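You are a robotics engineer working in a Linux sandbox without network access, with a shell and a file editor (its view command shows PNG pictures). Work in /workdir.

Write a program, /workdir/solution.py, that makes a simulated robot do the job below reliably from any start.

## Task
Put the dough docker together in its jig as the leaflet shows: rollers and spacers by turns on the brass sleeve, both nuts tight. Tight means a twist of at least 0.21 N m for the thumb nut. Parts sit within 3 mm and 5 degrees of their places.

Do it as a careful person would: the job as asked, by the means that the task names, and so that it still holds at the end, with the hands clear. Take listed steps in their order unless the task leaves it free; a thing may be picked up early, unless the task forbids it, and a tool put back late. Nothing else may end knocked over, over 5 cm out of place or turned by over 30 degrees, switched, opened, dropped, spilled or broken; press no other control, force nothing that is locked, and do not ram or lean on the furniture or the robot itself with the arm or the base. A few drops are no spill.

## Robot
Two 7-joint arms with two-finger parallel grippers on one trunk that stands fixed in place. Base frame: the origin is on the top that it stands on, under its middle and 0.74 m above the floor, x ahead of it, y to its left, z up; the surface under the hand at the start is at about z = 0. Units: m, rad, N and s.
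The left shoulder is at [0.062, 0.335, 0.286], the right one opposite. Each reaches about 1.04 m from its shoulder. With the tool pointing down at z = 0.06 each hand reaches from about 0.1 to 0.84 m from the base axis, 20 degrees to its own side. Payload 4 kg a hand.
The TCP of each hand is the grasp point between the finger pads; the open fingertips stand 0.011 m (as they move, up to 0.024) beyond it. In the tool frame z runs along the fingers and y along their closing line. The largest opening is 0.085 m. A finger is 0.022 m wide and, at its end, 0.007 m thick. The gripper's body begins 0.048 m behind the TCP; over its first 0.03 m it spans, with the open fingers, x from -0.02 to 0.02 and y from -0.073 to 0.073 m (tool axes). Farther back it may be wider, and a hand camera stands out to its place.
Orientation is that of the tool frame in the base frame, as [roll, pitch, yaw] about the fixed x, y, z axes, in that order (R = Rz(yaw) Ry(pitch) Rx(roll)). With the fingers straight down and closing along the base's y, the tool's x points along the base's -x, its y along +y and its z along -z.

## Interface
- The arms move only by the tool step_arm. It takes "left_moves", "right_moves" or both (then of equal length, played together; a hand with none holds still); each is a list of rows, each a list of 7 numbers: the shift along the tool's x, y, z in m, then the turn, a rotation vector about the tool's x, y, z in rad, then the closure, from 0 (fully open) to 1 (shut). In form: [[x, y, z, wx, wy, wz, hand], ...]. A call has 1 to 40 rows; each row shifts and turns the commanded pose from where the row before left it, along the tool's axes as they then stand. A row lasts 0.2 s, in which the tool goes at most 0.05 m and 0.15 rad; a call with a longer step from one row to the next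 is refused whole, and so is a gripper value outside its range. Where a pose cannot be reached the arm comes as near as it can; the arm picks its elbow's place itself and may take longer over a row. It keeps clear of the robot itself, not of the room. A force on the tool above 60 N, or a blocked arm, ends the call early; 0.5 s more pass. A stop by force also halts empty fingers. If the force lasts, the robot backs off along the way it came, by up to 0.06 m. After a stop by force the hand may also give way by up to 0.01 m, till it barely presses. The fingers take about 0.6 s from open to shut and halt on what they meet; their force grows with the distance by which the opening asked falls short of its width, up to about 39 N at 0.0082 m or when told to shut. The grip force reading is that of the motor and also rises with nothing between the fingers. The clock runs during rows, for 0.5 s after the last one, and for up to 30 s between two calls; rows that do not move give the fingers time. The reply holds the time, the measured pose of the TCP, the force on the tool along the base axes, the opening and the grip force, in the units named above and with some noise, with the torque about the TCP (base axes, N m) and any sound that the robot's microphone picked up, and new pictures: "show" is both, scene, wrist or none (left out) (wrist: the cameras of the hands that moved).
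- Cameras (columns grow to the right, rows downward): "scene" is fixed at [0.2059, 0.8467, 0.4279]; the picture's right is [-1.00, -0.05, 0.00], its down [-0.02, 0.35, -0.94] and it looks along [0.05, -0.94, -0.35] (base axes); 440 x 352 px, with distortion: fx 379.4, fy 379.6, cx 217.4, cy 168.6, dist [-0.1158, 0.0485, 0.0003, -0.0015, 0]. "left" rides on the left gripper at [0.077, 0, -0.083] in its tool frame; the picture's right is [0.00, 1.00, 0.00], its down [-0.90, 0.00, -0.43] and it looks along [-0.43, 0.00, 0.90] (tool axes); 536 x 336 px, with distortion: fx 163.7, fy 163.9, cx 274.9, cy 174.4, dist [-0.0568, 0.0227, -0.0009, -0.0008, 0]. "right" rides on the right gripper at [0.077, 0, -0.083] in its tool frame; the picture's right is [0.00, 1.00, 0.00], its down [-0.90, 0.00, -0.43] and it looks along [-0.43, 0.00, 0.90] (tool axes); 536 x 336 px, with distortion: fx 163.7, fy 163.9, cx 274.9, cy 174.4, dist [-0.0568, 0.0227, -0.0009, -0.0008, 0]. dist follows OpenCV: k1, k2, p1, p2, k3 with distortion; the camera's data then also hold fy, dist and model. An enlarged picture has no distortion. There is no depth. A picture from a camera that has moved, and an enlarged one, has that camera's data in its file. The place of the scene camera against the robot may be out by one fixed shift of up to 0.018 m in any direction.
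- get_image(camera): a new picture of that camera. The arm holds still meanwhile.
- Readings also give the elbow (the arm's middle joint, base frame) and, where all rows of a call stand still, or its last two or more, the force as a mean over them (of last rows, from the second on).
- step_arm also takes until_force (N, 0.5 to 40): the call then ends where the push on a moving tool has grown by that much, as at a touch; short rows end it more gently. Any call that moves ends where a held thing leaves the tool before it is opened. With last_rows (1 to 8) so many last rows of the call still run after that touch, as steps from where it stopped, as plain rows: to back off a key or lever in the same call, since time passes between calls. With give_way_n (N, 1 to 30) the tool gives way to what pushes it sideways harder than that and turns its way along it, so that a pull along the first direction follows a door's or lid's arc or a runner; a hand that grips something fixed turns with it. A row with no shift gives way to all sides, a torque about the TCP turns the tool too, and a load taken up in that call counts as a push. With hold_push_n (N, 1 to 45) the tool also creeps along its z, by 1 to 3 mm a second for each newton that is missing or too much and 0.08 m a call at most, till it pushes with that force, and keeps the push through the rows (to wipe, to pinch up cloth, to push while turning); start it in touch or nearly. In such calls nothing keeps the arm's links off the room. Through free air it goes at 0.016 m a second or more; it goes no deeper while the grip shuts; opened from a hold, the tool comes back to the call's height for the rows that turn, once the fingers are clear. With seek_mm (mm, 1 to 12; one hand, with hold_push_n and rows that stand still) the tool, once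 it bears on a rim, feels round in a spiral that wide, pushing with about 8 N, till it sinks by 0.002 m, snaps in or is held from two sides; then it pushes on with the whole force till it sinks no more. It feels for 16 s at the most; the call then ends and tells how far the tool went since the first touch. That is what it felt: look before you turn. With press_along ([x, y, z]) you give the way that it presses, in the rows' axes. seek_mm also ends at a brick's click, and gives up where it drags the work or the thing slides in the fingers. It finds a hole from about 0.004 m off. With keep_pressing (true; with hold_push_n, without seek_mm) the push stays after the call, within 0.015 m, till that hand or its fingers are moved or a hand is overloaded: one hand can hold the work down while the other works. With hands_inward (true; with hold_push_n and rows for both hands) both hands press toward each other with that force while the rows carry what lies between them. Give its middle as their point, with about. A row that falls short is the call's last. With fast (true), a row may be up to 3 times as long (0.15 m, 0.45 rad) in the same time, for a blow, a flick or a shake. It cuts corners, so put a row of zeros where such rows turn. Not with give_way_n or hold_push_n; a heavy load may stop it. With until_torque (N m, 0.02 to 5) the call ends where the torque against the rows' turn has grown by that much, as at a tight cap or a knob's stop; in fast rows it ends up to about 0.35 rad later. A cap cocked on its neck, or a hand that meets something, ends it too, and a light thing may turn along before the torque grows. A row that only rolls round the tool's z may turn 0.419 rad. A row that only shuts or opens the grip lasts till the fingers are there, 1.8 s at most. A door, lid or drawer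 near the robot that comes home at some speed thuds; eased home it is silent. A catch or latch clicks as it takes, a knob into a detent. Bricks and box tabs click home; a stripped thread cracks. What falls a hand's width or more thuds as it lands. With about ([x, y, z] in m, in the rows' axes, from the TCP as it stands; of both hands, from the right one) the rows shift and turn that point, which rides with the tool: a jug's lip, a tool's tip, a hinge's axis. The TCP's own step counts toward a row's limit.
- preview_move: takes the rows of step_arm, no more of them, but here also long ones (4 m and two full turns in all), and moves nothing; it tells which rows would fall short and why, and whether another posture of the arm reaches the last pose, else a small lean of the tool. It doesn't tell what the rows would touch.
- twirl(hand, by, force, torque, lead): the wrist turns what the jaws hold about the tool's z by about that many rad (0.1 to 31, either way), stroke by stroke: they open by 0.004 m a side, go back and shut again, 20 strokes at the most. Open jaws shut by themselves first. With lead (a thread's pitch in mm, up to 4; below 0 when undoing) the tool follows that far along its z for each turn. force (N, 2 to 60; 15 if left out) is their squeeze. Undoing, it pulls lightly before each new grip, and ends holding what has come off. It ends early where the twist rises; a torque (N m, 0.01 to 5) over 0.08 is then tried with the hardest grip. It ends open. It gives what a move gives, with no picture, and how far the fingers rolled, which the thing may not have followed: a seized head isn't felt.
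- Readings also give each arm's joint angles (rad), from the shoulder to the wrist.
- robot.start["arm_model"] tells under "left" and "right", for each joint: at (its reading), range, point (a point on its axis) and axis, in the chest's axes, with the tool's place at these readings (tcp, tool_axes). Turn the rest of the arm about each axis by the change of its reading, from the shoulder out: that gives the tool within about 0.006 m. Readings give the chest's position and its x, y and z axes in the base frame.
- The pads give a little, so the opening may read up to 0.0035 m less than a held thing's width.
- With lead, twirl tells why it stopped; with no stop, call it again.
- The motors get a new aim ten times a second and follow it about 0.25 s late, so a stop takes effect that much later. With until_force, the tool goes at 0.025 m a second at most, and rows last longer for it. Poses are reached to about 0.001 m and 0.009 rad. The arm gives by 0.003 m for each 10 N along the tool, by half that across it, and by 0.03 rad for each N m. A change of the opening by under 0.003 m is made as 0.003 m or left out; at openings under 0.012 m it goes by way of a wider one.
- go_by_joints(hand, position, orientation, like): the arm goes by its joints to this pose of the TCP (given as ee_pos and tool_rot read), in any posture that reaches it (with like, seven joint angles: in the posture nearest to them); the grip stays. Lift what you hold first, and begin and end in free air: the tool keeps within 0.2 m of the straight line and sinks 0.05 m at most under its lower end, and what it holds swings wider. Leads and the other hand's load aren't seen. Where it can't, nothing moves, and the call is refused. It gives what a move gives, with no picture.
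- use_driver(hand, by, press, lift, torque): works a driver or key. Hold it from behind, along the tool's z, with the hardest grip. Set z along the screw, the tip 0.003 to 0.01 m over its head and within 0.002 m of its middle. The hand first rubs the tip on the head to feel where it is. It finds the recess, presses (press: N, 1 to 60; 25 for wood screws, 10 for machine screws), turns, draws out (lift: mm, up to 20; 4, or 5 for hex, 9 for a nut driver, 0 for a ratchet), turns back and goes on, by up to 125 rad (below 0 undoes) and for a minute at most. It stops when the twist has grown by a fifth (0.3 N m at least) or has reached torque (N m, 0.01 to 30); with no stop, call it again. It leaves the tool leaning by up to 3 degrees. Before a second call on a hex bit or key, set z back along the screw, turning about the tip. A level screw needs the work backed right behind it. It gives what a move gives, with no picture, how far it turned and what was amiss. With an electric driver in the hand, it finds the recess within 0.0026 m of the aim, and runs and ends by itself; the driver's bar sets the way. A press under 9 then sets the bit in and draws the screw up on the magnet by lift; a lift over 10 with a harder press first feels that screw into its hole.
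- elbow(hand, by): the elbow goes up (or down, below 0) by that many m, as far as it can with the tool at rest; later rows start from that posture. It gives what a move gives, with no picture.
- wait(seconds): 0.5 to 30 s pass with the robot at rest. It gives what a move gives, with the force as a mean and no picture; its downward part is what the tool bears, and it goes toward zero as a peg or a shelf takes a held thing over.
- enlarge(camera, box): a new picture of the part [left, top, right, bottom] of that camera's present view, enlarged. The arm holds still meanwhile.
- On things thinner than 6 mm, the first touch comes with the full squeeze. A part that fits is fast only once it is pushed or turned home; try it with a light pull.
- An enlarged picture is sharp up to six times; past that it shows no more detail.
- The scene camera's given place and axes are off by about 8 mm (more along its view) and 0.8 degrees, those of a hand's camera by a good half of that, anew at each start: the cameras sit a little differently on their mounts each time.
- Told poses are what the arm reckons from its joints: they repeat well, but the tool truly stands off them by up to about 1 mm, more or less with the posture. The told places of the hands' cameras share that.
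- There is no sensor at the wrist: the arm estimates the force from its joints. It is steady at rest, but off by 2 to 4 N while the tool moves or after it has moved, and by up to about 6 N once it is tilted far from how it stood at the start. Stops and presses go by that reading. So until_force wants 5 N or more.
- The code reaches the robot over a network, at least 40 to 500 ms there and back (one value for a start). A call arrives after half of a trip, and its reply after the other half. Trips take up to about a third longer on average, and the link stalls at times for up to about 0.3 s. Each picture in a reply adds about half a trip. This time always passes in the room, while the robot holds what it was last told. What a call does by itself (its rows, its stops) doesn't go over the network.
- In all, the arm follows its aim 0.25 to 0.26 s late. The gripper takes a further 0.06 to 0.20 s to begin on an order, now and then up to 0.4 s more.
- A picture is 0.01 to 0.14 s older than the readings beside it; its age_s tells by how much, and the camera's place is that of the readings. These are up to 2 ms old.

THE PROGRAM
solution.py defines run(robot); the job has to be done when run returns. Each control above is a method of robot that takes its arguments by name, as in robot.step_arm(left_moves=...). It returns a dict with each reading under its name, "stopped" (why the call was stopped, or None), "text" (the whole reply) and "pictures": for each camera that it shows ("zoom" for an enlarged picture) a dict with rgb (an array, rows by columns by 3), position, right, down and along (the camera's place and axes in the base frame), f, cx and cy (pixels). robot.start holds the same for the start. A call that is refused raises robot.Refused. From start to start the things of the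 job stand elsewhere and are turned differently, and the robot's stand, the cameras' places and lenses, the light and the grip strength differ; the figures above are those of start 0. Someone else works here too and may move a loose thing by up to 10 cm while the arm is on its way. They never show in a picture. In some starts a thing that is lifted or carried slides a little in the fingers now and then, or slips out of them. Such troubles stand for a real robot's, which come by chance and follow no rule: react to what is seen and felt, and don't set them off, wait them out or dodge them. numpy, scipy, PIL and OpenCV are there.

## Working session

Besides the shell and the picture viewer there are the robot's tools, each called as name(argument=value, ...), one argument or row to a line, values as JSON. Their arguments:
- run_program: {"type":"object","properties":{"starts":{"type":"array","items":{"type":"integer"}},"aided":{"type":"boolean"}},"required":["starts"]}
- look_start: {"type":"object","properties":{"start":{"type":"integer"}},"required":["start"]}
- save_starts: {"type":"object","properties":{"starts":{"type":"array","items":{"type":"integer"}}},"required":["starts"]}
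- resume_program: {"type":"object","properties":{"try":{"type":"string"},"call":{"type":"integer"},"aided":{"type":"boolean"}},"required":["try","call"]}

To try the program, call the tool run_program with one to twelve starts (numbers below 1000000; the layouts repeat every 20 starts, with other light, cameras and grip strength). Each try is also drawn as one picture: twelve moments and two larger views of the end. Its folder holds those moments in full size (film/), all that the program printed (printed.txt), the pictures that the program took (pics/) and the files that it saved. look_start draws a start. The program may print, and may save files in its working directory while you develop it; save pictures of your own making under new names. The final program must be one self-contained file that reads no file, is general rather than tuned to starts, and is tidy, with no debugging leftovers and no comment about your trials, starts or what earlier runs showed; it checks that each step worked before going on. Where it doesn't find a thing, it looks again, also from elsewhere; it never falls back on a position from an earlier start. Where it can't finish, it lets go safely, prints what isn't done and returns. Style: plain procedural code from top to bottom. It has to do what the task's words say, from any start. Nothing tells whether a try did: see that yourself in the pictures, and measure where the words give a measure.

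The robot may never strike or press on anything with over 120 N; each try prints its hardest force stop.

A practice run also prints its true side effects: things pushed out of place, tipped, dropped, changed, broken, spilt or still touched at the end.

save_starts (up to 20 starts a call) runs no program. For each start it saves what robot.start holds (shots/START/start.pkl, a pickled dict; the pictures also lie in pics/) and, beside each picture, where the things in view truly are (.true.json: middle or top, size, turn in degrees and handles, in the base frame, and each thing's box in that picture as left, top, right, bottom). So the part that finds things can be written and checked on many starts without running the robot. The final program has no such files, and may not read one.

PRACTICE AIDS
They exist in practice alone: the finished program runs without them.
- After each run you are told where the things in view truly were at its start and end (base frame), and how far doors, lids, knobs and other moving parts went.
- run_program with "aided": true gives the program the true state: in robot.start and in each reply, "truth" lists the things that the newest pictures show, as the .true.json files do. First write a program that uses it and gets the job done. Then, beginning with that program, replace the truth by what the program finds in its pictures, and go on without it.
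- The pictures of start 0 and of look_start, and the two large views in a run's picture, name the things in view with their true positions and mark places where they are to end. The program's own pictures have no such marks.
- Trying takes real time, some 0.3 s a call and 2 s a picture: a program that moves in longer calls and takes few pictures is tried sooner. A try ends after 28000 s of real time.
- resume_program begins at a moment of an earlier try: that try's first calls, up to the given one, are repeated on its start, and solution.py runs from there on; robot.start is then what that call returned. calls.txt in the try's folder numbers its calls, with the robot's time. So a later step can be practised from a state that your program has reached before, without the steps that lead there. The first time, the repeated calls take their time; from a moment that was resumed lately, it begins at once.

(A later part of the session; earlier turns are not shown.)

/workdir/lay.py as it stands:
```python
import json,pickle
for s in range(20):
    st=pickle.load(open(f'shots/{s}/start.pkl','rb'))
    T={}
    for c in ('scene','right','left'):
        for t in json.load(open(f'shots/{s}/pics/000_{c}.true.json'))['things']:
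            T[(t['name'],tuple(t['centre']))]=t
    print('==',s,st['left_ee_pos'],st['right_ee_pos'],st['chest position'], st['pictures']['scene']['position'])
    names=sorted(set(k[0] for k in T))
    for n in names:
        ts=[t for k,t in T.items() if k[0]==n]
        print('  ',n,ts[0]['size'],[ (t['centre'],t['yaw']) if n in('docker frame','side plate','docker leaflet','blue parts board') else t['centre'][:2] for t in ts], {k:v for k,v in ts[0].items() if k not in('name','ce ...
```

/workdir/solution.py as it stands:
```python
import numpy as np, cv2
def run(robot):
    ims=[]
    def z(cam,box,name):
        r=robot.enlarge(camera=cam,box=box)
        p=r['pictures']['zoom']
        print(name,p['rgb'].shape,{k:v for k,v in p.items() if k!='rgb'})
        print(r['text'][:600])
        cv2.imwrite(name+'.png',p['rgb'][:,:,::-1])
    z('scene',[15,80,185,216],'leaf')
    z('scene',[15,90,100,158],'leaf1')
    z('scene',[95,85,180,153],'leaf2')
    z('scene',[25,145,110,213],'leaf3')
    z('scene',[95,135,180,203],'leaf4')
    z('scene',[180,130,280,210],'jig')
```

run_program(
  starts=[14],
  aided=true,
)

```text
start 14: the program ran to its end; ended at 1 s after 6 calls; force stops 0; side effects: none; picture: runs/003_start14/film.png
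truly, at the start (base frame, m): brass sleeve middle [0.499, 0.29, 0.054], turned -92.0 degrees; wooden grip middle [0.244, 0.453, 0.046], turned 179.0 degrees; pin roller middle [0.066, 0.735, 0.005], turned -27.0 degrees; pin roller middle [0.09, 0.6, 0.005], turned 46.0 degrees; pin roller middle [0.248, 0.733, 0.005], turned 1.0 degrees; pin roller middle [0.32, 0.644, 0.005], turned -44.0 degrees; pin roller middle [0.454, 0.676, 0.005], turned 23.0 degrees; green spacer middle [0.164, 0.601, 0.005], turned -35.0 degrees; green spacer middle [0.27, 0.506, 0.005], turned -171.0 degrees; green spacer middle [0.198, 0.395, 0.005], turned -139.0 degrees; green spacer middle [0.184, 0.463, 0.005], turned -66.0 degrees; side plate middle [0.417, 0.248, 0.021], turned -92.0 degrees; thumb nut middle [0.297, 0.352, 0.011], turned 76.0 degrees; thumb nut middle [0.311, 0.175, 0.015], turned 33.0 degrees; almond ring middle [0.302, 0.025, 0.011], turned -90.0 degrees; almond ring middle [0.302, 0.025, 0.011], turned -90.0 degrees
truly, at the end (base frame, m): brass sleeve middle [0.499, 0.29, 0.054], turned -92.0 degrees; wooden grip middle [0.244, 0.453, 0.046], turned 179.0 degrees; pin roller middle [0.066, 0.735, 0.005], turned -27.0 degrees; pin roller middle [0.09, 0.6, 0.005], turned 46.0 degrees; pin roller middle [0.248, 0.733, 0.005], turned 1.0 degrees; pin roller middle [0.32, 0.644, 0.005], turned -44.0 degrees; pin roller middle [0.454, 0.676, 0.005], turned 23.0 degrees; green spacer middle [0.164, 0.601, 0.005], turned -35.0 degrees; green spacer middle [0.27, 0.506, 0.005], turned -171.0 degrees; green spacer middle [0.198, 0.395, 0.005], turned -139.0 degrees; green spacer middle [0.184, 0.463, 0.005], turned -66.0 degrees; side plate middle [0.417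, 0.248, 0.021], turned -92.0 degrees; thumb nut middle [0.297, 0.352, 0.011], turned 76.0 degrees; thumb nut middle [0.311, 0.175, 0.015], turned 33.0 degrees; almond ring middle [0.302, 0.025, 0.011], turned -90.0 degrees; almond ring middle [0.302, 0.025, 0.011], turned -90.0 degrees
leaf (351, 440, 3) {'position': array([-0.3873,  1.2145,  0.419 ]), 'right': array([-0.6913, -0.7226,  0.    ]), 'down': array([-0.2347,  0.2245, -0.9458]), 'along': array([ 0.6834, -0.6538, -0.3248]), 'f': 946.2, 'cx': 520.6, 'cy': 228.7, 'age_s': 0.021}
2.49 times; it has an f, cx and cy of its own
leaf1 (351, 440, 3) {'position': array([-0.3873,  1.2145,  0.419 ]), 'right': array([-0.6913, -0.7226,  0.    ]), 'down': array([-0.2347,  0.2245, -0.9458]), 'along': array([ 0.6834, -0.6538, -0.3248]), 'f': 1849.7, 'cx': 1016.3, 'cy': 398.7, 'age_s': 0.034}
4.86 times; it has an f, cx and cy of its own
leaf2 (351, 440, 3) {'position': array([-0.3873,  1.2145,  0.419 ]), 'right': array([-0.6913, -0.7226,  0.    ]), 'down': array([-0.2347,  0.2245, -0.9458]), 'along': array([ 0.6834, -0.6538, -0.3248]), 'f': 1922.9, 'cx': 628.7, 'cy': 429.4, 'age_s': 0.025}
5.05 times; it has an f, cx and cy of its own
leaf3 (351, 440, 3) {'position': array([-0.3873,  1.2145,  0.419 ]), 'right': array([-0.6913, -0.7226,  0.    ]), 'down': array([-0.2347,  0.2245, -0.9458]), 'along': array([ 0.6834, -0.6538, -0.3248]), 'f': 1871.8, 'cx': 972.4, 'cy': 122.7, 'age_s': 0.048}
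4.92 times; it has an f, cx and cy of its own
leaf4 (351, 440, 3) {'position': array([-0.3873,  1.2145,  0.419 ]), 'right': array([-0.6913, -0.7226,  0.    ]), 'down': array([-0.2347,  0.2245, -0.9458]), 'along': array([ 0.6834, -0.6538, -0.3248]), 'f': 1937.4, 'cx': 630.4, 'cy': 173.4, 'age_s': 0.039}
5.09 times; it has an f, cx and cy of its own
jig (351, 440, 3) {'position': array([-0.3873,  1.2145,  0.419 ]), 'right': array([-0.6913, -0.7226,  0.    ]), 'down': array([-0.2347,  0.2245, -0.9458]), 'along': array([ 0.6834, -0.6538, -0.3248]), 'f': 1660.7, 'cx': 164.3, 'cy': 169.0, 'age_s': 0.052}
4.37 times; it has an f, cx and cy of its own
```

```bash
cd /workdir; ls runs/003_start14 runs/003_start14/*/ ; cat runs/003_start14/calls.txt; python3 -c "
import cv2,numpy as np
d='runs/003_start14/'
I=[cv2.resize(cv2.imread(d+f'leaf{i}.png'),None,fx=1.6,fy=1.6,interpolation=cv2.INTER_CUBIC) for i in (1,2,3,4)]
cv2.imwrite('v/a.png',np.vstack([np.hstack(I[:2]),np.hstack(I[2:])]))"
```

```text
runs/003_start14:
calls.txt
film
film.png
jig.png
leaf.png
leaf1.png
leaf2.png
leaf3.png
leaf4.png
pics
printed.txt
solution.py

runs/003_start14/film/:
00_0s.png
01_0s.png
02_0s.png
03_0s.png
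04_0s.png
05_0s.png
06_1s.png
07_1s.png
08_1s.png
09_1s.png
10_1s.png
11_1s.png

runs/003_start14/pics/:
000_left.json
000_left.png
000_right.json
000_right.png
000_scene.json
000_scene.png
001_zoom.json
001_zoom.png
002_zoom.json
002_zoom.png
003_zoom.json
003_zoom.png
004_zoom.json
004_zoom.png
005_zoom.json
005_zoom.png
006_zoom.json
006_zoom.png
1 0.1 s enlarge
2 0.1 s enlarge
3 0.2 s enlarge
4 0.3 s enlarge
5 0.4 s enlarge
6 0.5 s enlarge
```

View /workdir/v/a.png

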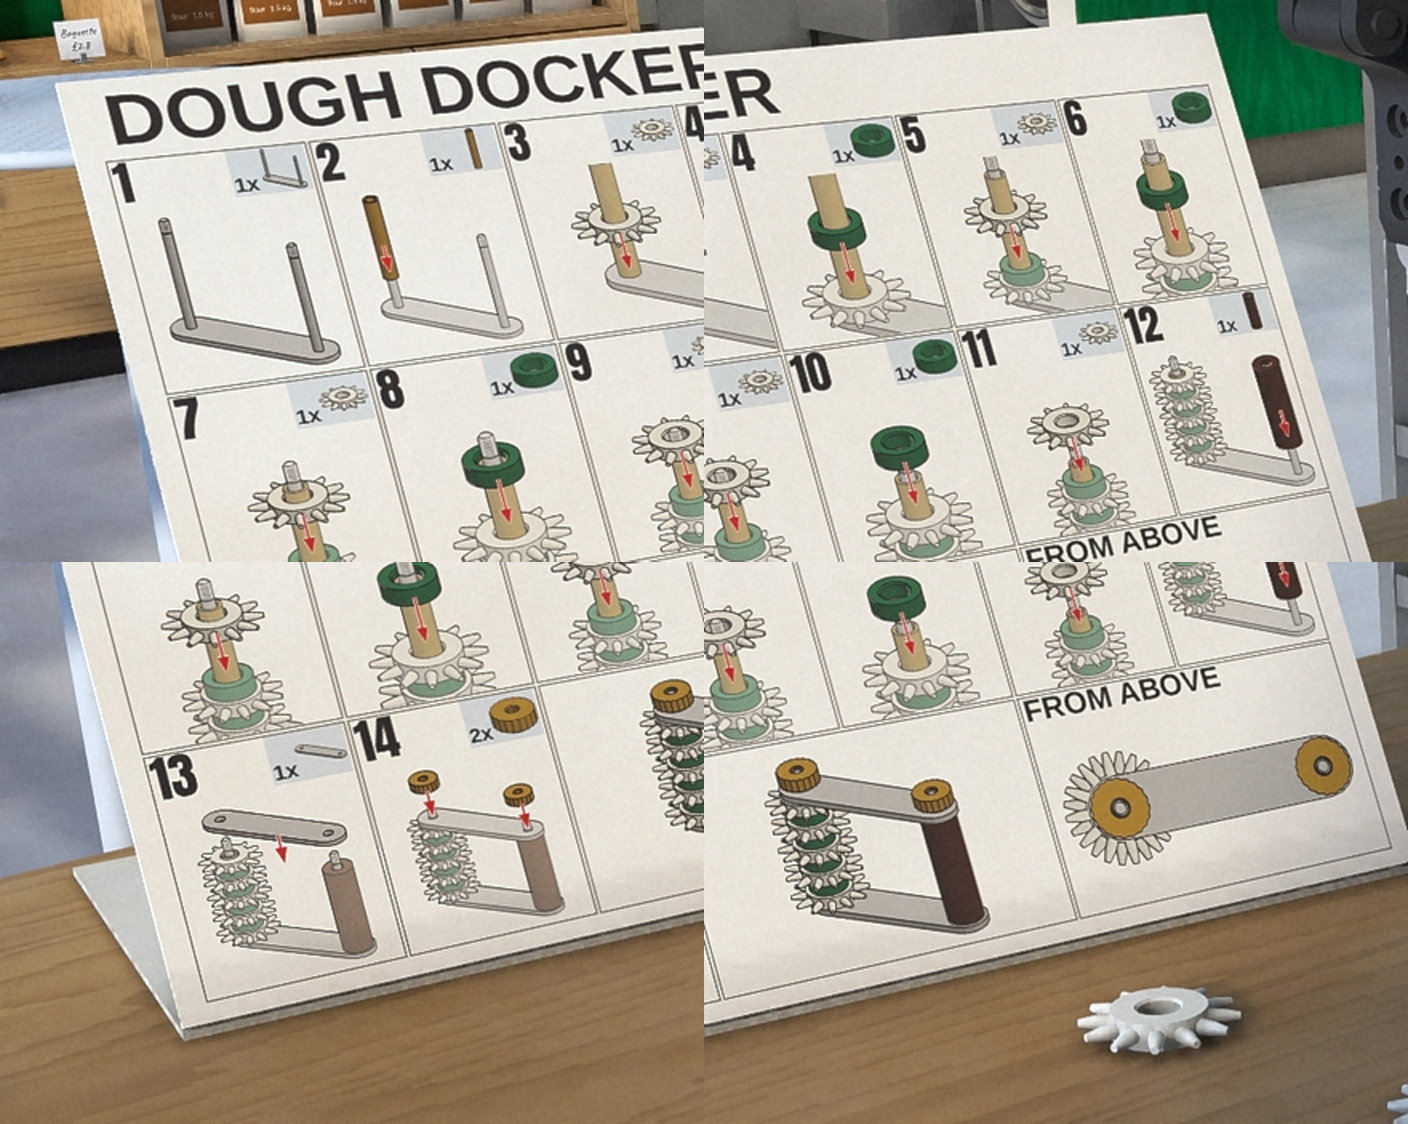

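View /workdir/runs/003_start14/film.png

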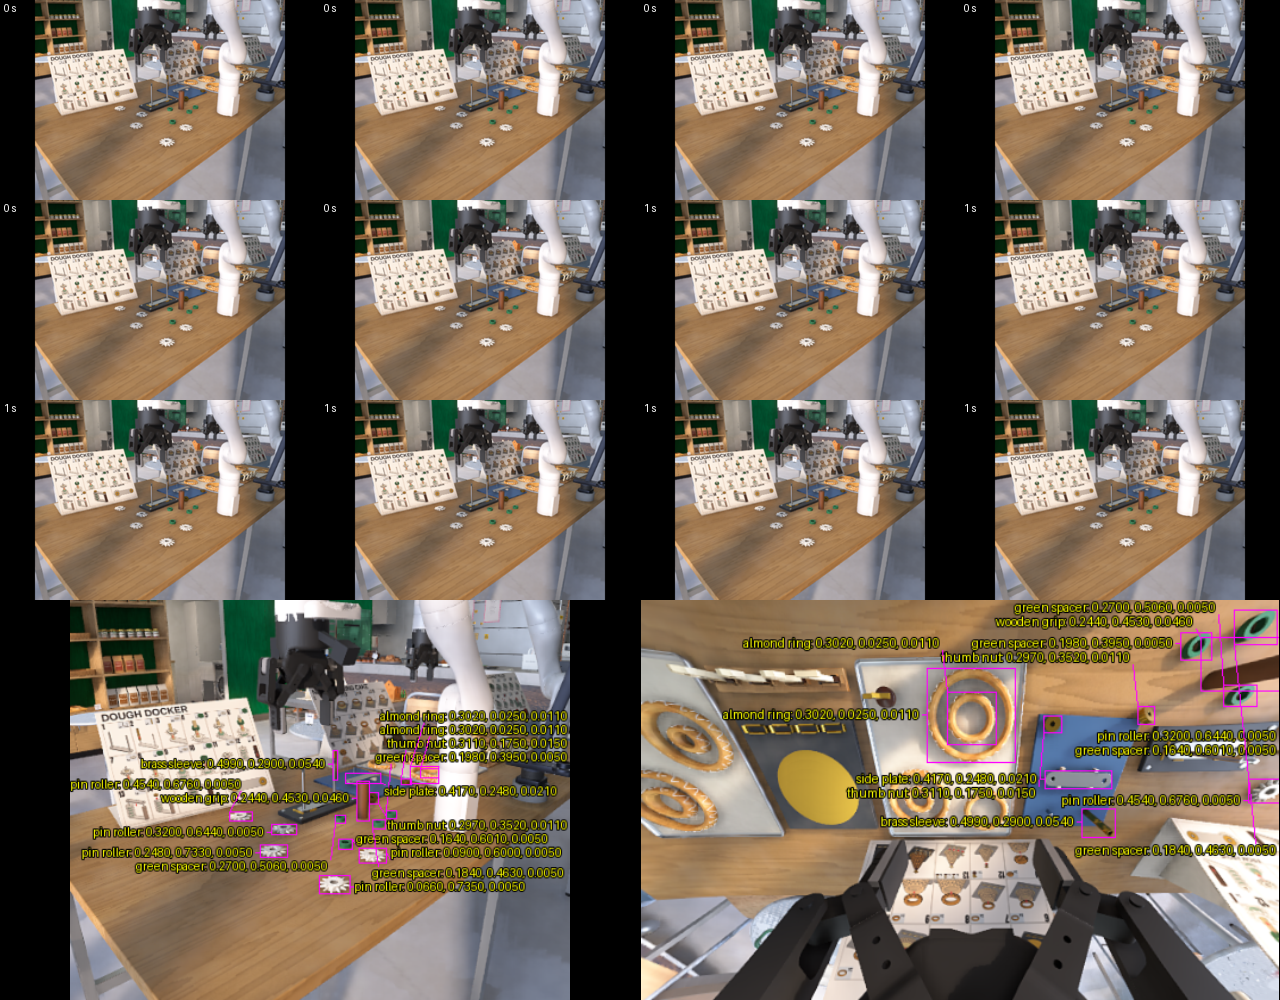

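```bash
cd /workdir
cat > lib0.py <<'E'
import numpy as np, cv2, json
from scipy.spatial.transform import Rotation as Rot
def down(yaw=0.0):
    return Rot.from_euler('z',yaw).as_matrix()@np.diag([-1.,1,-1])
class S: pass
def init(robot):
    S.robot=robot; S.r=dict(robot.start); S.grip={'left':0.,'right':0.}
def pose(h):
    return np.array(S.r[h+'_ee_pos']),Rot.from_euler('xyz',S.r[h+'_tool_rot']).as_matrix()
def rows(h,p1,R1,g,step=0.04,n=None):
    p0,R0=pose(h)
    rv=Rot.from_matrix(R0.T@R1).as_rotvec()
    n=n or int(max(1,np.ceil(np.linalg.norm(p1-p0)/step),np.ceil(np.linalg.norm(rv)/0.14)))
    out=[];R=R0
    for i in range(n):
        out.append([*map(float,R.T@(p1-p0)/n),*map(float,rv/n),g]); R=R@Rot.from_rotvec(rv/n).as_matrix()
    return out
def move(h,p,R,g=None,step=0.04,n=None,**kw):
    if g is not None: S.grip[h]=g
    r=S.robot.step_arm(**{h+'_moves':rows(h,np.array(p,float),R,S.grip[h],step,n)},**kw)
    S.r.update(r); return r
def zoom(h,P,half,name):
    c=S.pic
    d=np.array(P)-c['position']; x=d@c['right']/(d@c['along']); y=d@c['down']/(d@c['along'])
    r2=x*x+y*y; k=1+c['dist'][0]*r2+c['dist'][1]*r2*r2
    u,v=c['cx']+c['f']*x*k,c['cy']+c['f']*y*k
    r=S.robot.enlarge(camera=h,box=[int(u-half),int(v-half*.627),int(u+half),int(v+half*.627)])
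    cv2.imwrite(name+'.png',r['pictures']['zoom']['rgb'][:,:,::-1]); return r
def snap(h,name=None):
    r=S.robot.get_image(camera=h); S.pic=r['pictures'][h]
    if name: cv2.imwrite(name+'.png',S.pic['rgb'][:,:,::-1])
    return r
E
cp lib0.py solution.py; cat >> solution.py <<'E'
def run(robot):
    init(robot); h='right'
    print(robot.start['truth'][:2])
    r=move(h,[0.36,-0.11,0.22],down(0)); print(r['text']); print(r.keys())
    snap(h,'a'); zoom(h,[0.36,-0.11,0.02],100,'jig'); zoom(h,[0.36,-0.165,0.12],45,'post')
    r=move(h,[0.42,-0.11,0.20],down(0)); print(r['text'])
    snap(h,'a2'); zoom(h,[0.443,-0.085,0.092],45,'grip');zoom(h,[0.36,-0.165,0.11],45,'post2')
    r=move(h,[0.40,-0.355,0.20],down(0))
    r=move(h,[0.40,-0.355,0.13],down(0))
    snap(h,'b'); zoom(h,[0.389,-0.355,0.02],100,'plate'); zoom(h,[0.466,-0.305,0.1],45,'sleeve')
    r=move(h,[0.33,-0.426,0.06],down(0))
    snap(h,'c'); zoom(h,[0.321,-0.426,0.02],45,'nut')
    r=move(h,[0.33,-0.426,0.2],down(0))
    r=move(h,[0.263,-0.207,0.2],down(0))
    r=move(h,[0.263,-0.207,0.05],down(0))
    snap(h,'d'); zoom(h,[0.263,-0.207,0.01],45,'spacer')
    r=move(h,[0.263,-0.207,0.2],down(0))
    r=move(h,[0.218,0.0,0.2],down(0))
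    r=move(h,[0.218,0.123,0.05],down(0)); print(r['text'])
    snap(h,'e'); zoom(h,[0.218,0.123,0.01],55,'roller')
    for g in (0.25,0.5,0.75,1):
        r=move(h,[0.218,0.123,0.05],down(0),g,n=4); print(g,r['right_gripper_width'],r['right_grip_force'],r['right_ee_pos'])
    snap(h,'f')
    r=robot.preview_move(right_moves=[[0,0.5,0,0,0,0,0],[0,0,0,0,0,3,0],[0,0,0,0,0,3,0]]); print(r)
E
```

```text
(no output)
```

run_program(
  starts=[1],
  aided=true,
)

```text
start 1: the program ran to its end; ended at 28 s after 32 calls; force stops 0; side effects: none; picture: runs/004_start1/film.png
truly, at the start (base frame, m): brass sleeve middle [0.466, -0.305, 0.054], turned -86.0 degrees; wooden grip middle [0.443, -0.085, 0.046], turned 96.0 degrees; pin roller middle [0.252, 0.247, 0.005], turned 63.0 degrees; pin roller middle [0.218, 0.123, 0.005], turned -97.0 degrees; pin roller middle [0.391, 0.273, 0.005], turned -170.0 degrees; pin roller middle [0.377, 0.091, 0.005], turned 146.0 degrees; pin roller middle [0.489, 0.121, 0.005], turned 152.0 degrees; green spacer middle [0.302, 0.07, 0.005], turned 40.0 degrees; green spacer middle [0.274, -0.067, 0.005], turned -49.0 degrees; green spacer middle [0.263, -0.207, 0.005], turned -161.0 degrees; green spacer middle [0.21, -0.196, 0.005], turned 105.0 degrees; side plate middle [0.389, -0.355, 0.021], turned -86.0 degrees; thumb nut middle [0.321, -0.426, 0.015], turned -31.0 degrees; docker leaflet middle [0.67, 0.112, 0.133], turned -92.0 degrees; blue parts board middle [0.389, -0.355, 0.015], turned -86.0 degrees; docker frame middle [0.36, -0.11, 0.069], turned -90.0 degrees
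truly, at the end (base frame, m): brass sleeve middle [0.466, -0.305, 0.054], turned -86.0 degrees; wooden grip middle [0.443, -0.085, 0.046], turned 96.0 degrees; pin roller middle [0.252, 0.247, 0.005], turned 63.0 degrees; pin roller middle [0.218, 0.123, 0.005], turned -97.0 degrees; pin roller middle [0.391, 0.273, 0.005], turned -170.0 degrees; pin roller middle [0.377, 0.091, 0.005], turned 146.0 degrees; pin roller middle [0.489, 0.121, 0.005], turned 152.0 degrees; green spacer middle [0.302, 0.07, 0.005], turned 40.0 degrees; green spacer middle [0.274, -0.067, 0.005], turned -49.0 degrees; green spacer middle [0.263, -0.207, 0.005], turned -161.0 degrees; green spacer middle [0.21, -0.196, 0.005], turned 105.0 degrees; side plate middle [0.389, -0.355, 0.021], turned -86.0 degrees; thumb nut middle [0.16, -0.129, 0.007], turned 17.0 degrees; thumb nut middle [0.321, -0.426, 0.015], turned -31.0 degrees; docker leaflet middle [0.67, 0.112, 0.133], turned -92.0 degrees; docker frame middle [0.36, -0.11, 0.069], turned -90.0 degrees
 clear posture reaches the last pose from here)', 'right hand would fall short': 'row 1, 2, 3 (row 1: the arm would meet the other arm; short by 0.371 m and 0.0 rad; no clear posture reaches the last pose from here)', 'truth': [{'name': 'brass sleeve', 'centre': [0.466, -0.305, 0.054], 'size': [0.014, 0.014, 0.092], 'yaw': -86.0, 'tilt': 0, 'foot_top_z': [0.008, 0.1]}, {'name': 'wooden grip', 'centre': [0.443, -0.085, 0.046], 'size': [0.028, 0.027, 0.092], 'yaw': 96.0, 'tilt': 0, 'foot_top_z': [0.0, 0.092]}, {'name': 'pin roller', 'centre': [0.252, 0.247, 0.005], 'size': [0.056, 0.056, 0.01], 'yaw': 63.0, 'tilt': 0, 'foot_top_z': [0.0, 0.01]}, {'name': 'pin roller', 'centre': [0.218, 0.123, 0.005], 'size': [0.056, 0.056, 0.01], 'yaw':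 -97.0, 'tilt': 0, 'foot_top_z': [0.0, 0.01]}, {'name': 'pin roller', 'centre': [0.391, 0.273, 0.005], 'size': [0.056, 0.056, 0.01], 'yaw': -170.0, 'tilt': 0, 'foot_top_z': [0.0, 0.01]}, {'name': 'pin roller', 'centre': [0.377, 0.091, 0.005], 'size': [0.056, 0.056, 0.01], 'yaw': 146.0, 'tilt': 0, 'foot_top_z': [0.0, 0.01]}, {'name': 'pin roller', 'centre': [0.489, 0.121, 0.005], 'size': [0.056, 0.056, 0.01], 'yaw': 152.0, 'tilt': 0, 'foot_top_z': [0.0, 0.01]}, {'name': 'green spacer', 'centre': [0.302, 0.07, 0.005], 'size': [0.028, 0.027, 0.01], 'yaw': 40.0, 'tilt': 0, 'foot_top_z': [0.0, 0.01]}, {'name': 'green spacer', 'centre': [0.274, -0.067, 0.005], 'size': [0.028, 0.027, 0.01], 'yaw': -49.0, 'tilt': 0, 'foot_top_z': [0.0, 0.01]}, {'name': 'green spacer', 'centre': [0.263, -0.207, 0.005], 'size': [0.028, 0.027, 0.01], 'yaw': -161.0, 'tilt': 0, 'foot_top_z': [0.0, 0.01]}, {'name': 'green spacer', 'centre': [0.21, -0.196, 0.005], 'size': [0.028, 0.027, 0.01], 'yaw': 105.0, 'tilt': 0, 'foot_top_z': [0.0, 0.01]}, {'name': 'side plate', 'centre': [0.389, -0.355, 0.021], 'size': [0.142, 0.032, 0.005], 'yaw': -86.0, 'tilt': 0, 'foot_top_z': [0.018, 0.023]}, {'name': 'thumb nut', 'centre': [0.16, -0.129, 0.007], 'size': [0.03, 0.03, 0.014], 'yaw': 17.0, 'tilt': 0, 'foot_top_z': [0.0, 0.014]}, {'name': 'thumb nut', 'centre': [0.321, -0.426, 0.015], 'size': [0.03, 0.03, 0.014], 'yaw': -31.0, 'tilt': 0, 'foot_top_z': [0.008, 0.022]}, {'name': 'docker leaflet', 'centre': [0.67, 0.112, 0.133], 'size': [0.42, 0.193, 0.265], 'yaw': -92.0, 'tilt': 0, 'foot_top_z': [0.0, 0.265]}, {'name': 'docker frame', 'centre': [0.36, -0.11, 0.069], 'size': [0.142, 0.032, 0.114], 'yaw': -90.0, 'tilt': 0, 'foot_top_z': [0.012, 0.126]}], 'pictures': {}}
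```

```bash
cd /workdir; cut -c1-900 runs/004_start1/printed.txt; cat > mont.py <<'E'
import cv2,sys,numpy as np
# usage: mont.py out cols scale files...
out,cols,sc=sys.argv[1],int(sys.argv[2]),float(sys.argv[3]); I=[cv2.imread(f) for f in sys.argv[4:]]
W=int(max(i.shape[1] for i in I)*sc);H=int(max(i.shape[0] for i in I)*sc)
M=np.zeros((H*((len(I)+cols-1)//cols),W*cols,3),np.uint8)
for k,i in enumerate(I):
    i=cv2.resize(i,None,fx=sc,fy=sc,interpolation=cv2.INTER_AREA if sc<1 else cv2.INTER_CUBIC)[:H,:W]
    cv2.putText(i,sys.argv[4+k].split('/')[-1][:-4],(3,14),0,.45,(0,0,255),1)
    M[k//cols*H:k//cols*H+i.shape[0],k%cols*W:k%cols*W+i.shape[1]]=i
cv2.imwrite(out,M)
E
d=runs/004_start1; python3 mont.py v/a.png 3 1 $d/{a,jig,post,grip,post2,plate,sleeve,nut,spacer,roller,e,f}.png
```

```text
[{'name': 'brass sleeve', 'centre': [0.466, -0.305, 0.054], 'size': [0.014, 0.014, 0.092], 'yaw': -86.0, 'tilt': 0, 'foot_top_z': [0.008, 0.1]}, {'name': 'wooden grip', 'centre': [0.443, -0.085, 0.046], 'size': [0.028, 0.027, 0.092], 'yaw': 96.0, 'tilt': 0, 'foot_top_z': [0.0, 0.092]}]
clock: 2.0
left_ee_pos: [0.5429, 0.0282, 0.2879]
left_tool_rot: [3.141, 0.0, -3.141]
left_wrist_force: [0.0, 0.0, 0.0]
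left_moment: [0.0, 0.01, -0.01]
left_gripper_width: 0.0853
left_grip_force: 0.0
left_joint angles: [0.415, 0.677, -0.314, 0.979, 0.195, 1.51, 2.466]
left_elbow: [0.3019, 0.2299, 0.6151]
right_ee_pos: [0.3596, -0.1098, 0.2194]
right_tool_rot: [-3.14, 0.002, 3.14]
right_wrist_force: [-0.1, 0.9, -1.0]
right_moment: [0.01, 0.12, 0.13]
right_gripper_width: 0.0853
right_grip_force: 0.2
right_joint angles: [-0.239, 0.604, -1.335, 1.845, 0.632, 1.213, 1.843]
right_elbow: [0.2852, -0.395, 0.636]
right joints allow a turn about the tool's z of: [5.585, -1.745]
chest position: [0.0, 0.0001, 0.2859]
chest axes: [[1.0, 0.0001, 0.0], [-0.0001, 1.0, 0.0], [0.0, 0.0, 1.0]]
dict_keys(['stopped', 'text', 'clock', 'left_ee_pos', 'left_tool_rot', 'left_wrist_force', 'left_moment', 'left_gripper_width', 'left_grip_force', 'left_joint angles', 'left_elbow', 'right_ee_pos', 'right_tool_rot', 'right_wrist_force', 'right_moment', 'right_gripper_width', 'right_grip_force', 'right_joint angles', 'right_elbow', "right joints allow a turn about the tool's z of", 'chest position', 'chest axes', 'truth', 'pictures'])
clock: 3.9
left_ee_pos: [0.5429, 0.0282, 0.288]
left_tool_rot: [3.141, 0.0, -3.141]
left_wrist_force: [0.1, 0.1, 0.1]
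left_moment: [-0.02, 0.01, -0.01]
left_gripper_width: 0.0853
left_grip_force: 0.1
left_joint angles: [0.415, 0.675, -0.314, 0.981, 0.195, 1.51, 2.466]
left_elbow: [0.3019, 0.2299, 0.6151]
right_ee_pos: [0.4209, -0.1101, 0.2001]
right_tool_rot: [-3.142, 0.0, 3.14]
right_wrist_force: [-1.1, 1.1, 0.1]
right_moment: [-0.02, 0.04, 0.16]
right_gripper_width: 0.0853
right_grip_force: 0.0
right_joint angles: [-0.197, 0.714, -1.241, 1.723, 0.714, 1.241, 1.918]
right_elbow: [0.3239, -0.392, 0.608]
right joints allow a turn about the tool's z of: [6.283, -1.571]
chest position: [0.0, 0.0001, 0.2859]
chest axes: [[1.0, 0.0, 0.0], [0.0, 1.0, 0.0], [0.0, 0.0, 1.0]]
clock: 21.1
left_ee_pos: [0.5428, 0.0284, 0.2878]
left_tool_rot: [3.141, 0.0, -3.141]
left_wrist_force: [0.3, 0.2, 0.4]
left_moment: [0.02, 0.02, 0.0]
left_gripper_width: 0.0853
left_grip_force: 0.0
left_joint angles: [0.415, 0.677, -0.314, 0.981, 0.195, 1.51, 2.466]
left_elbow: [0.3021, 0.2301, 0.6149]
right_ee_pos: [0.2179, 0.1233, 0.0505]
right_tool_rot: [3.14, -0.003, -3.14]
right_wrist_force: [-1.3, 0.2, 0.4]
right_moment: [-0.01, -0.07, 0.13]
right_gripper_width: 0.0853
right_grip_force: 0.1
right_joint angles: [0.754, 0.899, -0.803, 1.703, 0.798, 0.897, 1.25]
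right_elbow: [0.3029, -0.1121, 0.5521]
right joints allow a turn about the tool's z of: [5.585, -2.094]
chest position: [0.0, 0.0001, 0.2859]
chest axes: [[1.0, 0.0, 0.0], [0.0, 1.0, 0.0], [0.0, 0.0, 1.0]]
0.25 0.0645 0.1 [0.218, 0.1232, 0.0505]
0.5 0.0424 0.1 [0.2185, 0.1227, 0.0498]
0.75 0.0212 0.0 [0.2178, 0.1225, 0.0496]
1 0.0 30.4 [0.2176, 0.1234, 0.0505]
{'stopped': None, 'text': 'right hand would fall short: row 1, 2, 3 (row 1: the arm would meet the other arm; short by 0.371 m and 0.0 rad; no clear posture reaches the last pose from here)', 'right hand would fall short': 'row 1, 2, 3 (row 1: the arm would meet the other arm; short by 0.371 m and 0.0 rad; no clear posture reaches the last pose from here)', 'truth': [{'name': 'brass sleeve', 'centre': [0.466, -0.305, 0.054], 'size': [0.014, 0.014, 0.092], 'yaw': -86.0, 'tilt': 0, 'foot_top_z': [0.008, 0.1]}, {'name': 'wooden grip', 'centre': [0.443, -0.085, 0.046], 'size': [0.028, 0.027, 0.092], 'yaw': 96.0, 'tilt': 0, 'foot_top_z': [0.0, 0.092]}, {'name': 'pin roller', 'centre': [0.252, 0.247, 0.005], 'size': [0.056, 0.056, 0.01], 'yaw': 63.0, 'tilt': 0, 'foot_top_z': [0.0, 0.01]}, {'name': 'pin roller', 'centre': [0.218, 0.123, 0.005], 'size': [0.056, 0.056, 0.01], 'yaw': -97.0, 'tilt'
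```

View /workdir/v/a.png

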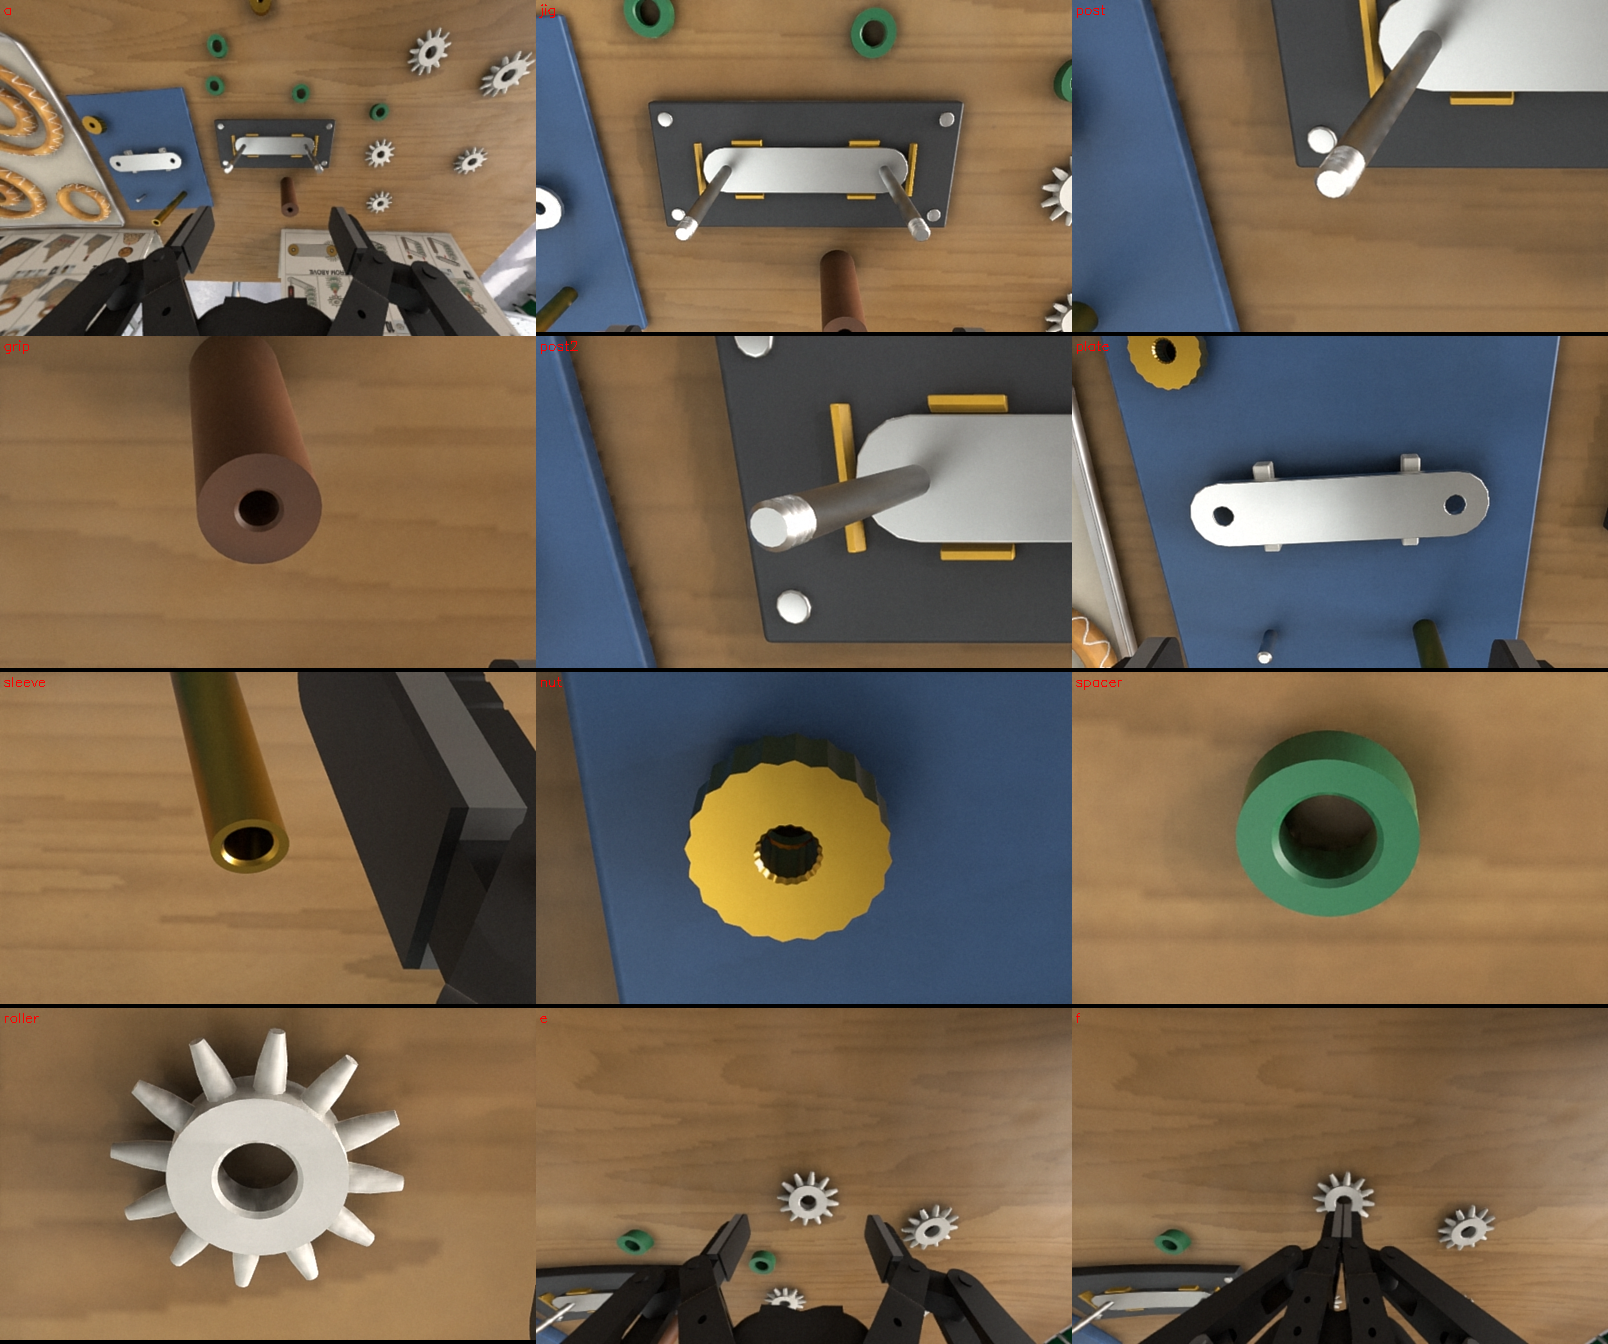

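```bash
cd /workdir; cat >> lib0.py <<'E'
import pickle
S.log=[]
def shot(h,P=None,half=None,tag=''):
    p,R=pose(h)
    if P is None: box=[0,0,536,336]
    else:
        q=R.T@(np.array(P)-p)-[0.077,0,-0.083]
        a=np.radians(25.5); z=-np.sin(a)*q[0]+np.cos(a)*q[2]; x=q[1]/z; y=(-np.cos(a)*q[0]-np.sin(a)*q[2])/z
        c=S.robot.start['pictures'][h]
        r2=x*x+y*y; k=1+c['dist'][0]*r2+c['dist'][1]*r2*r2
        u,v=c['cx']+c['f']*x*k,c['cy']+c['f']*y*k
        u=np.clip(u,half,536-half); v=np.clip(v,half*.627,336-half*.627)
        box=[int(u-half),int(v-half*.627),int(u+half),int(v+half*.627)]
    r=S.robot.enlarge(camera=h,box=box); z=dict(r['pictures']['zoom']); z.update(tag=tag,hand=h,p=p,R=R,box=box,w=S.r[h+'_gripper_width'],q=S.r[h+'_joint angles'])
    S.log.append(z); return z
def dump(): pickle.dump(S.log,open('log.pkl','wb'))
E
cp lib0.py solution.py; cat >> solution.py <<'E'
def run(robot):
    init(robot); h='right'
    def pr(t,r):
        S.r.update(r); p,R=pose(h); print(t,r['clock'],r[h+'_ee_pos'],np.round(Rot.from_matrix(R@down(0).T).as_rotvec(),4),r[h+'_wrist_force'])
    move('left',[0.35,0.5,0.4],down(0.5))
    pr('go',move(h,[0.36,-0.11,0.22],down(0)))
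    for i in range(2): pr('zero',robot.step_arm(right_moves=[[0,0,0,0,0,0,0]]))
    pr('wait',robot.wait(seconds=1))
    for i in range(6): pr('x+.3',robot.step_arm(right_moves=[[-0.0003,0,0,0,0,0,0]]))
    for i in range(6): pr('x-.3',robot.step_arm(right_moves=[[0.0003,0,0,0,0,0,0]]))
    for i in range(4): pr('y+.5',robot.step_arm(right_moves=[[0,0.0005,0,0,0,0,0]]))
    for i in range(3): pr('down10',robot.step_arm(right_moves=[[0,0,0.01,0,0,0,0]]))
    for i in range(3): pr('up10',robot.step_arm(right_moves=[[0,0,-0.01,0,0,0,0]]))
    for i in range(3): pr('down10slow',robot.step_arm(right_moves=[[0,0,0.01,0,0,0,0]],until_force=8))
    J=np.array([0.36,-0.11,0.04])
    z=shot(h,tag='full'); print({k:v for k,v in z.items() if k!='rgb'},z['rgb'].shape)
    for yaw in (0,0.8,1.57,2.4,3.1,1.57,0,-0.8,-1.4):
        move(h,[0.36,-0.11,0.21],down(yaw)); print(yaw,S.r['stopped'],S.r[h+'_joint angles']); shot(h,J,85,'jig')
    for p in ([0.36,-0.11,0.30],[0.44,-0.11,0.2],[0.36,-0.18,0.2],[0.36,-0.04,0.2],[0.30,-0.11,0.18]):
        move(h,p,down(0)); shot(h,J,95,'jig')
    for t in (0.5,-0.4):
        move(h,[0.36,-0.11,0.21],down(0)@Rot.from_euler('y',t).as_matrix()); shot(h,J,85,'jig')
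    move(h,[0.437,-0.165,0.17],down(0)); shot(h,[0.36,-0.165,0.126],45,'tip')
    move(h,[0.38,-0.165,0.16],down(0)); shot(h,[0.36,-0.165,0.126],45,'tip')
    move(h,[0.36,-0.11,0.25],down(0))
    move(h,[0.52,-0.02,0.2],down(0)@Rot.from_euler('y',-0.3).as_matrix()); print(S.r['stopped']); shot(h,tag='leaf'); shot(h,[0.585,-0.03,0.035],60,'leaf');shot(h,[0.585,0.07,0.035],60,'leaf')
    dump()
E
```

```text
(no output)
```

run_program(
  starts=[1],
)

```text
start 1: the program ran to its end; ended at 71 s after 72 calls; force stops 0; side effects: none; picture: runs/005_start1/film.png
truly, at the start (base frame, m): brass sleeve middle [0.466, -0.305, 0.054], turned -86.0 degrees; wooden grip middle [0.443, -0.085, 0.046], turned 96.0 degrees; pin roller middle [0.252, 0.247, 0.005], turned 63.0 degrees; pin roller middle [0.218, 0.123, 0.005], turned -97.0 degrees; pin roller middle [0.391, 0.273, 0.005], turned -170.0 degrees; pin roller middle [0.377, 0.091, 0.005], turned 146.0 degrees; pin roller middle [0.489, 0.121, 0.005], turned 152.0 degrees; green spacer middle [0.302, 0.07, 0.005], turned 40.0 degrees; green spacer middle [0.274, -0.067, 0.005], turned -49.0 degrees; green spacer middle [0.263, -0.207, 0.005], turned -161.0 degrees; green spacer middle [0.21, -0.196, 0.005], turned 105.0 degrees; side plate middle [0.389, -0.355, 0.021], turned -86.0 degrees; thumb nut middle [0.321, -0.426, 0.015], turned -31.0 degrees; docker leaflet middle [0.67, 0.112, 0.133], turned -92.0 degrees; blue parts board middle [0.389, -0.355, 0.015], turned -86.0 degrees; docker frame middle [0.36, -0.11, 0.069], turned -90.0 degrees
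truly, at the end (base frame, m): brass sleeve middle [0.466, -0.305, 0.054], turned -86.0 degrees; wooden grip middle [0.443, -0.085, 0.046], turned 96.0 degrees; pin roller middle [0.252, 0.247, 0.005], turned 63.0 degrees; pin roller middle [0.218, 0.123, 0.005], turned -97.0 degrees; pin roller middle [0.391, 0.273, 0.005], turned -170.0 degrees; pin roller middle [0.377, 0.091, 0.005], turned 146.0 degrees; pin roller middle [0.489, 0.121, 0.005], turned 152.0 degrees; green spacer middle [0.302, 0.07, 0.005], turned 40.0 degrees; green spacer middle [0.274, -0.067, 0.005], turned -49.0 degrees; green spacer middle [0.263, -0.207, 0.005], turned -161.0 degrees; green spacer middle [0.21, -0.196, 0.005], turned 105.0 degrees; side plate middle [0.389, -0.355, 0.021], turned -86.0 degrees; thumb nut middle [0.321, -0.426, 0.015], turned -31.0 degrees; docker leaflet middle [0.67, 0.112, 0.133], turned -92.0 degrees; docker frame middle [0.36, -0.11, 0.069], turned -90.0 degrees; blue parts board middle [0.389, -0.355, 0.015], turned -86.0 degrees
199] [ 0.0004 -0.     -0.0016] [-1.7, 0.0, -0.4]
x-.3 19.8 [0.3611, -0.1104, 0.2199] [ 0.0004 -0.002  -0.0016] [-1.5, 0.0, -0.4]
x-.3 20.7 [0.3601, -0.1107, 0.2201] [ 0.0004 -0.002  -0.0016] [-1.5, 0.7, -0.8]
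x-.3 21.5 [0.3601, -0.1107, 0.2202] [ 0.0004 -0.002  -0.0016] [-1.3, 0.8, -0.9]
y+.5 22.4 [0.3598, -0.1095, 0.2199] [ 0.0004 -0.002  -0.0016] [-1.0, 0.8, -1.9]
y+.5 23.2 [0.3597, -0.1095, 0.2199] [ 0.0004 -0.     -0.0016] [-1.0, 0.9, -1.8]
y+.5 24.1 [0.3597, -0.1095, 0.2199] [ 0.0004 -0.002  -0.0016] [-0.9, 0.8, -1.8]
y+.5 24.9 [0.3604, -0.1085, 0.2199] [ 0.0004 -0.     -0.0016] [-1.0, 0.6, -1.1]
down10 25.7 [0.3594, -0.1078, 0.2096] [ 0.0004 -0.002  -0.0004] [-1.3, 0.9, 0.0]
down10 26.6 [0.3597, -0.1086, 0.2] [ 0.0004 -0.     -0.0016] [-1.5, 1.5, -0.8]
down10 27.4 [0.3597, -0.1087, 0.1899] [ 0.0004 -0.     -0.0004] [-1.2, 0.3, -0.5]
up10 28.3 [0.3596, -0.1085, 0.1997] [ 0.0004 -0.002  -0.0016] [-1.1, -0.4, -0.9]
up10 29.1 [0.3597, -0.1086, 0.21] [ 0.0004 -0.002  -0.0016] [-0.6, -0.2, -1.2]
up10 30.0 [0.3594, -0.1088, 0.2197] [ 0.0004 -0.     -0.0016] [-2.6, 1.2, 0.0]
down10slow 31.0 [0.3596, -0.1078, 0.2099] [ 0.0004 -0.     -0.0004] [-2.0, 0.4, 0.5]
down10slow 32.1 [0.3593, -0.1084, 0.1999] [ 0.0004 -0.     -0.0016] [-1.4, 1.2, -1.3]
down10slow 33.1 [0.3599, -0.1084, 0.19] [ 0.0004 -0.     -0.0004] [-0.7, 0.1, -2.0]
{'position': array([ 0.2825, -0.1084,  0.2719]), 'right': array([ 1.8e-03,  1.0e+00, -4.0e-04]), 'down': array([ 0.9025, -0.0014,  0.4306]), 'along': array([ 0.4306, -0.0011, -0.9025]), 'f': 156.3, 'cx': 272.0, 'cy': 171.7, 'age_s': 0.031, 'tag': 'full', 'hand': 'right', 'p': array([ 0.3599, -0.1084,  0.19  ]), 'R': array([[-9.99999917e-01,  4.07346365e-04,  1.65931089e-07],
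       [ 4.07346399e-04,  9.99999834e-01,  4.07346365e-04],
       [ 0.00000000e+00,  4.07346399e-04, -9.99999917e-01]]), 'box': [0, 0, 536, 336], 'w': 0.0853, 'q': [-0.202, 0.637, -1.279, 1.897, 0.679, 1.138, 1.803]} (332, 536, 3)
0 None [-0.234, 0.609, -1.316, 1.864, 0.642, 1.183, 1.836]
0.8 None [-0.26, 0.777, -1.518, 1.861, 0.806, 1.328, 2.461]
1.57 None [-0.227, 1.007, -1.751, 1.859, 0.976, 1.562, 3.032]
2.4 None [-0.038, 1.384, -2.152, 1.874, 1.18, 2.049, 3.061]
3.1 None [-0.035, 1.381, -2.15, 1.88, 1.18, 2.047, 3.06]
1.57 None [-0.147, 1.21, -1.953, 1.861, 1.1, 1.815, 2.871]
0 None [-0.246, 0.927, -1.677, 1.864, 0.929, 1.475, 1.517]
-0.8 None [-0.262, 0.777, -1.522, 1.866, 0.808, 1.326, 0.855]
-1.4 None [-0.241, 0.661, -1.375, 1.857, 0.689, 1.229, 0.389]
None
```

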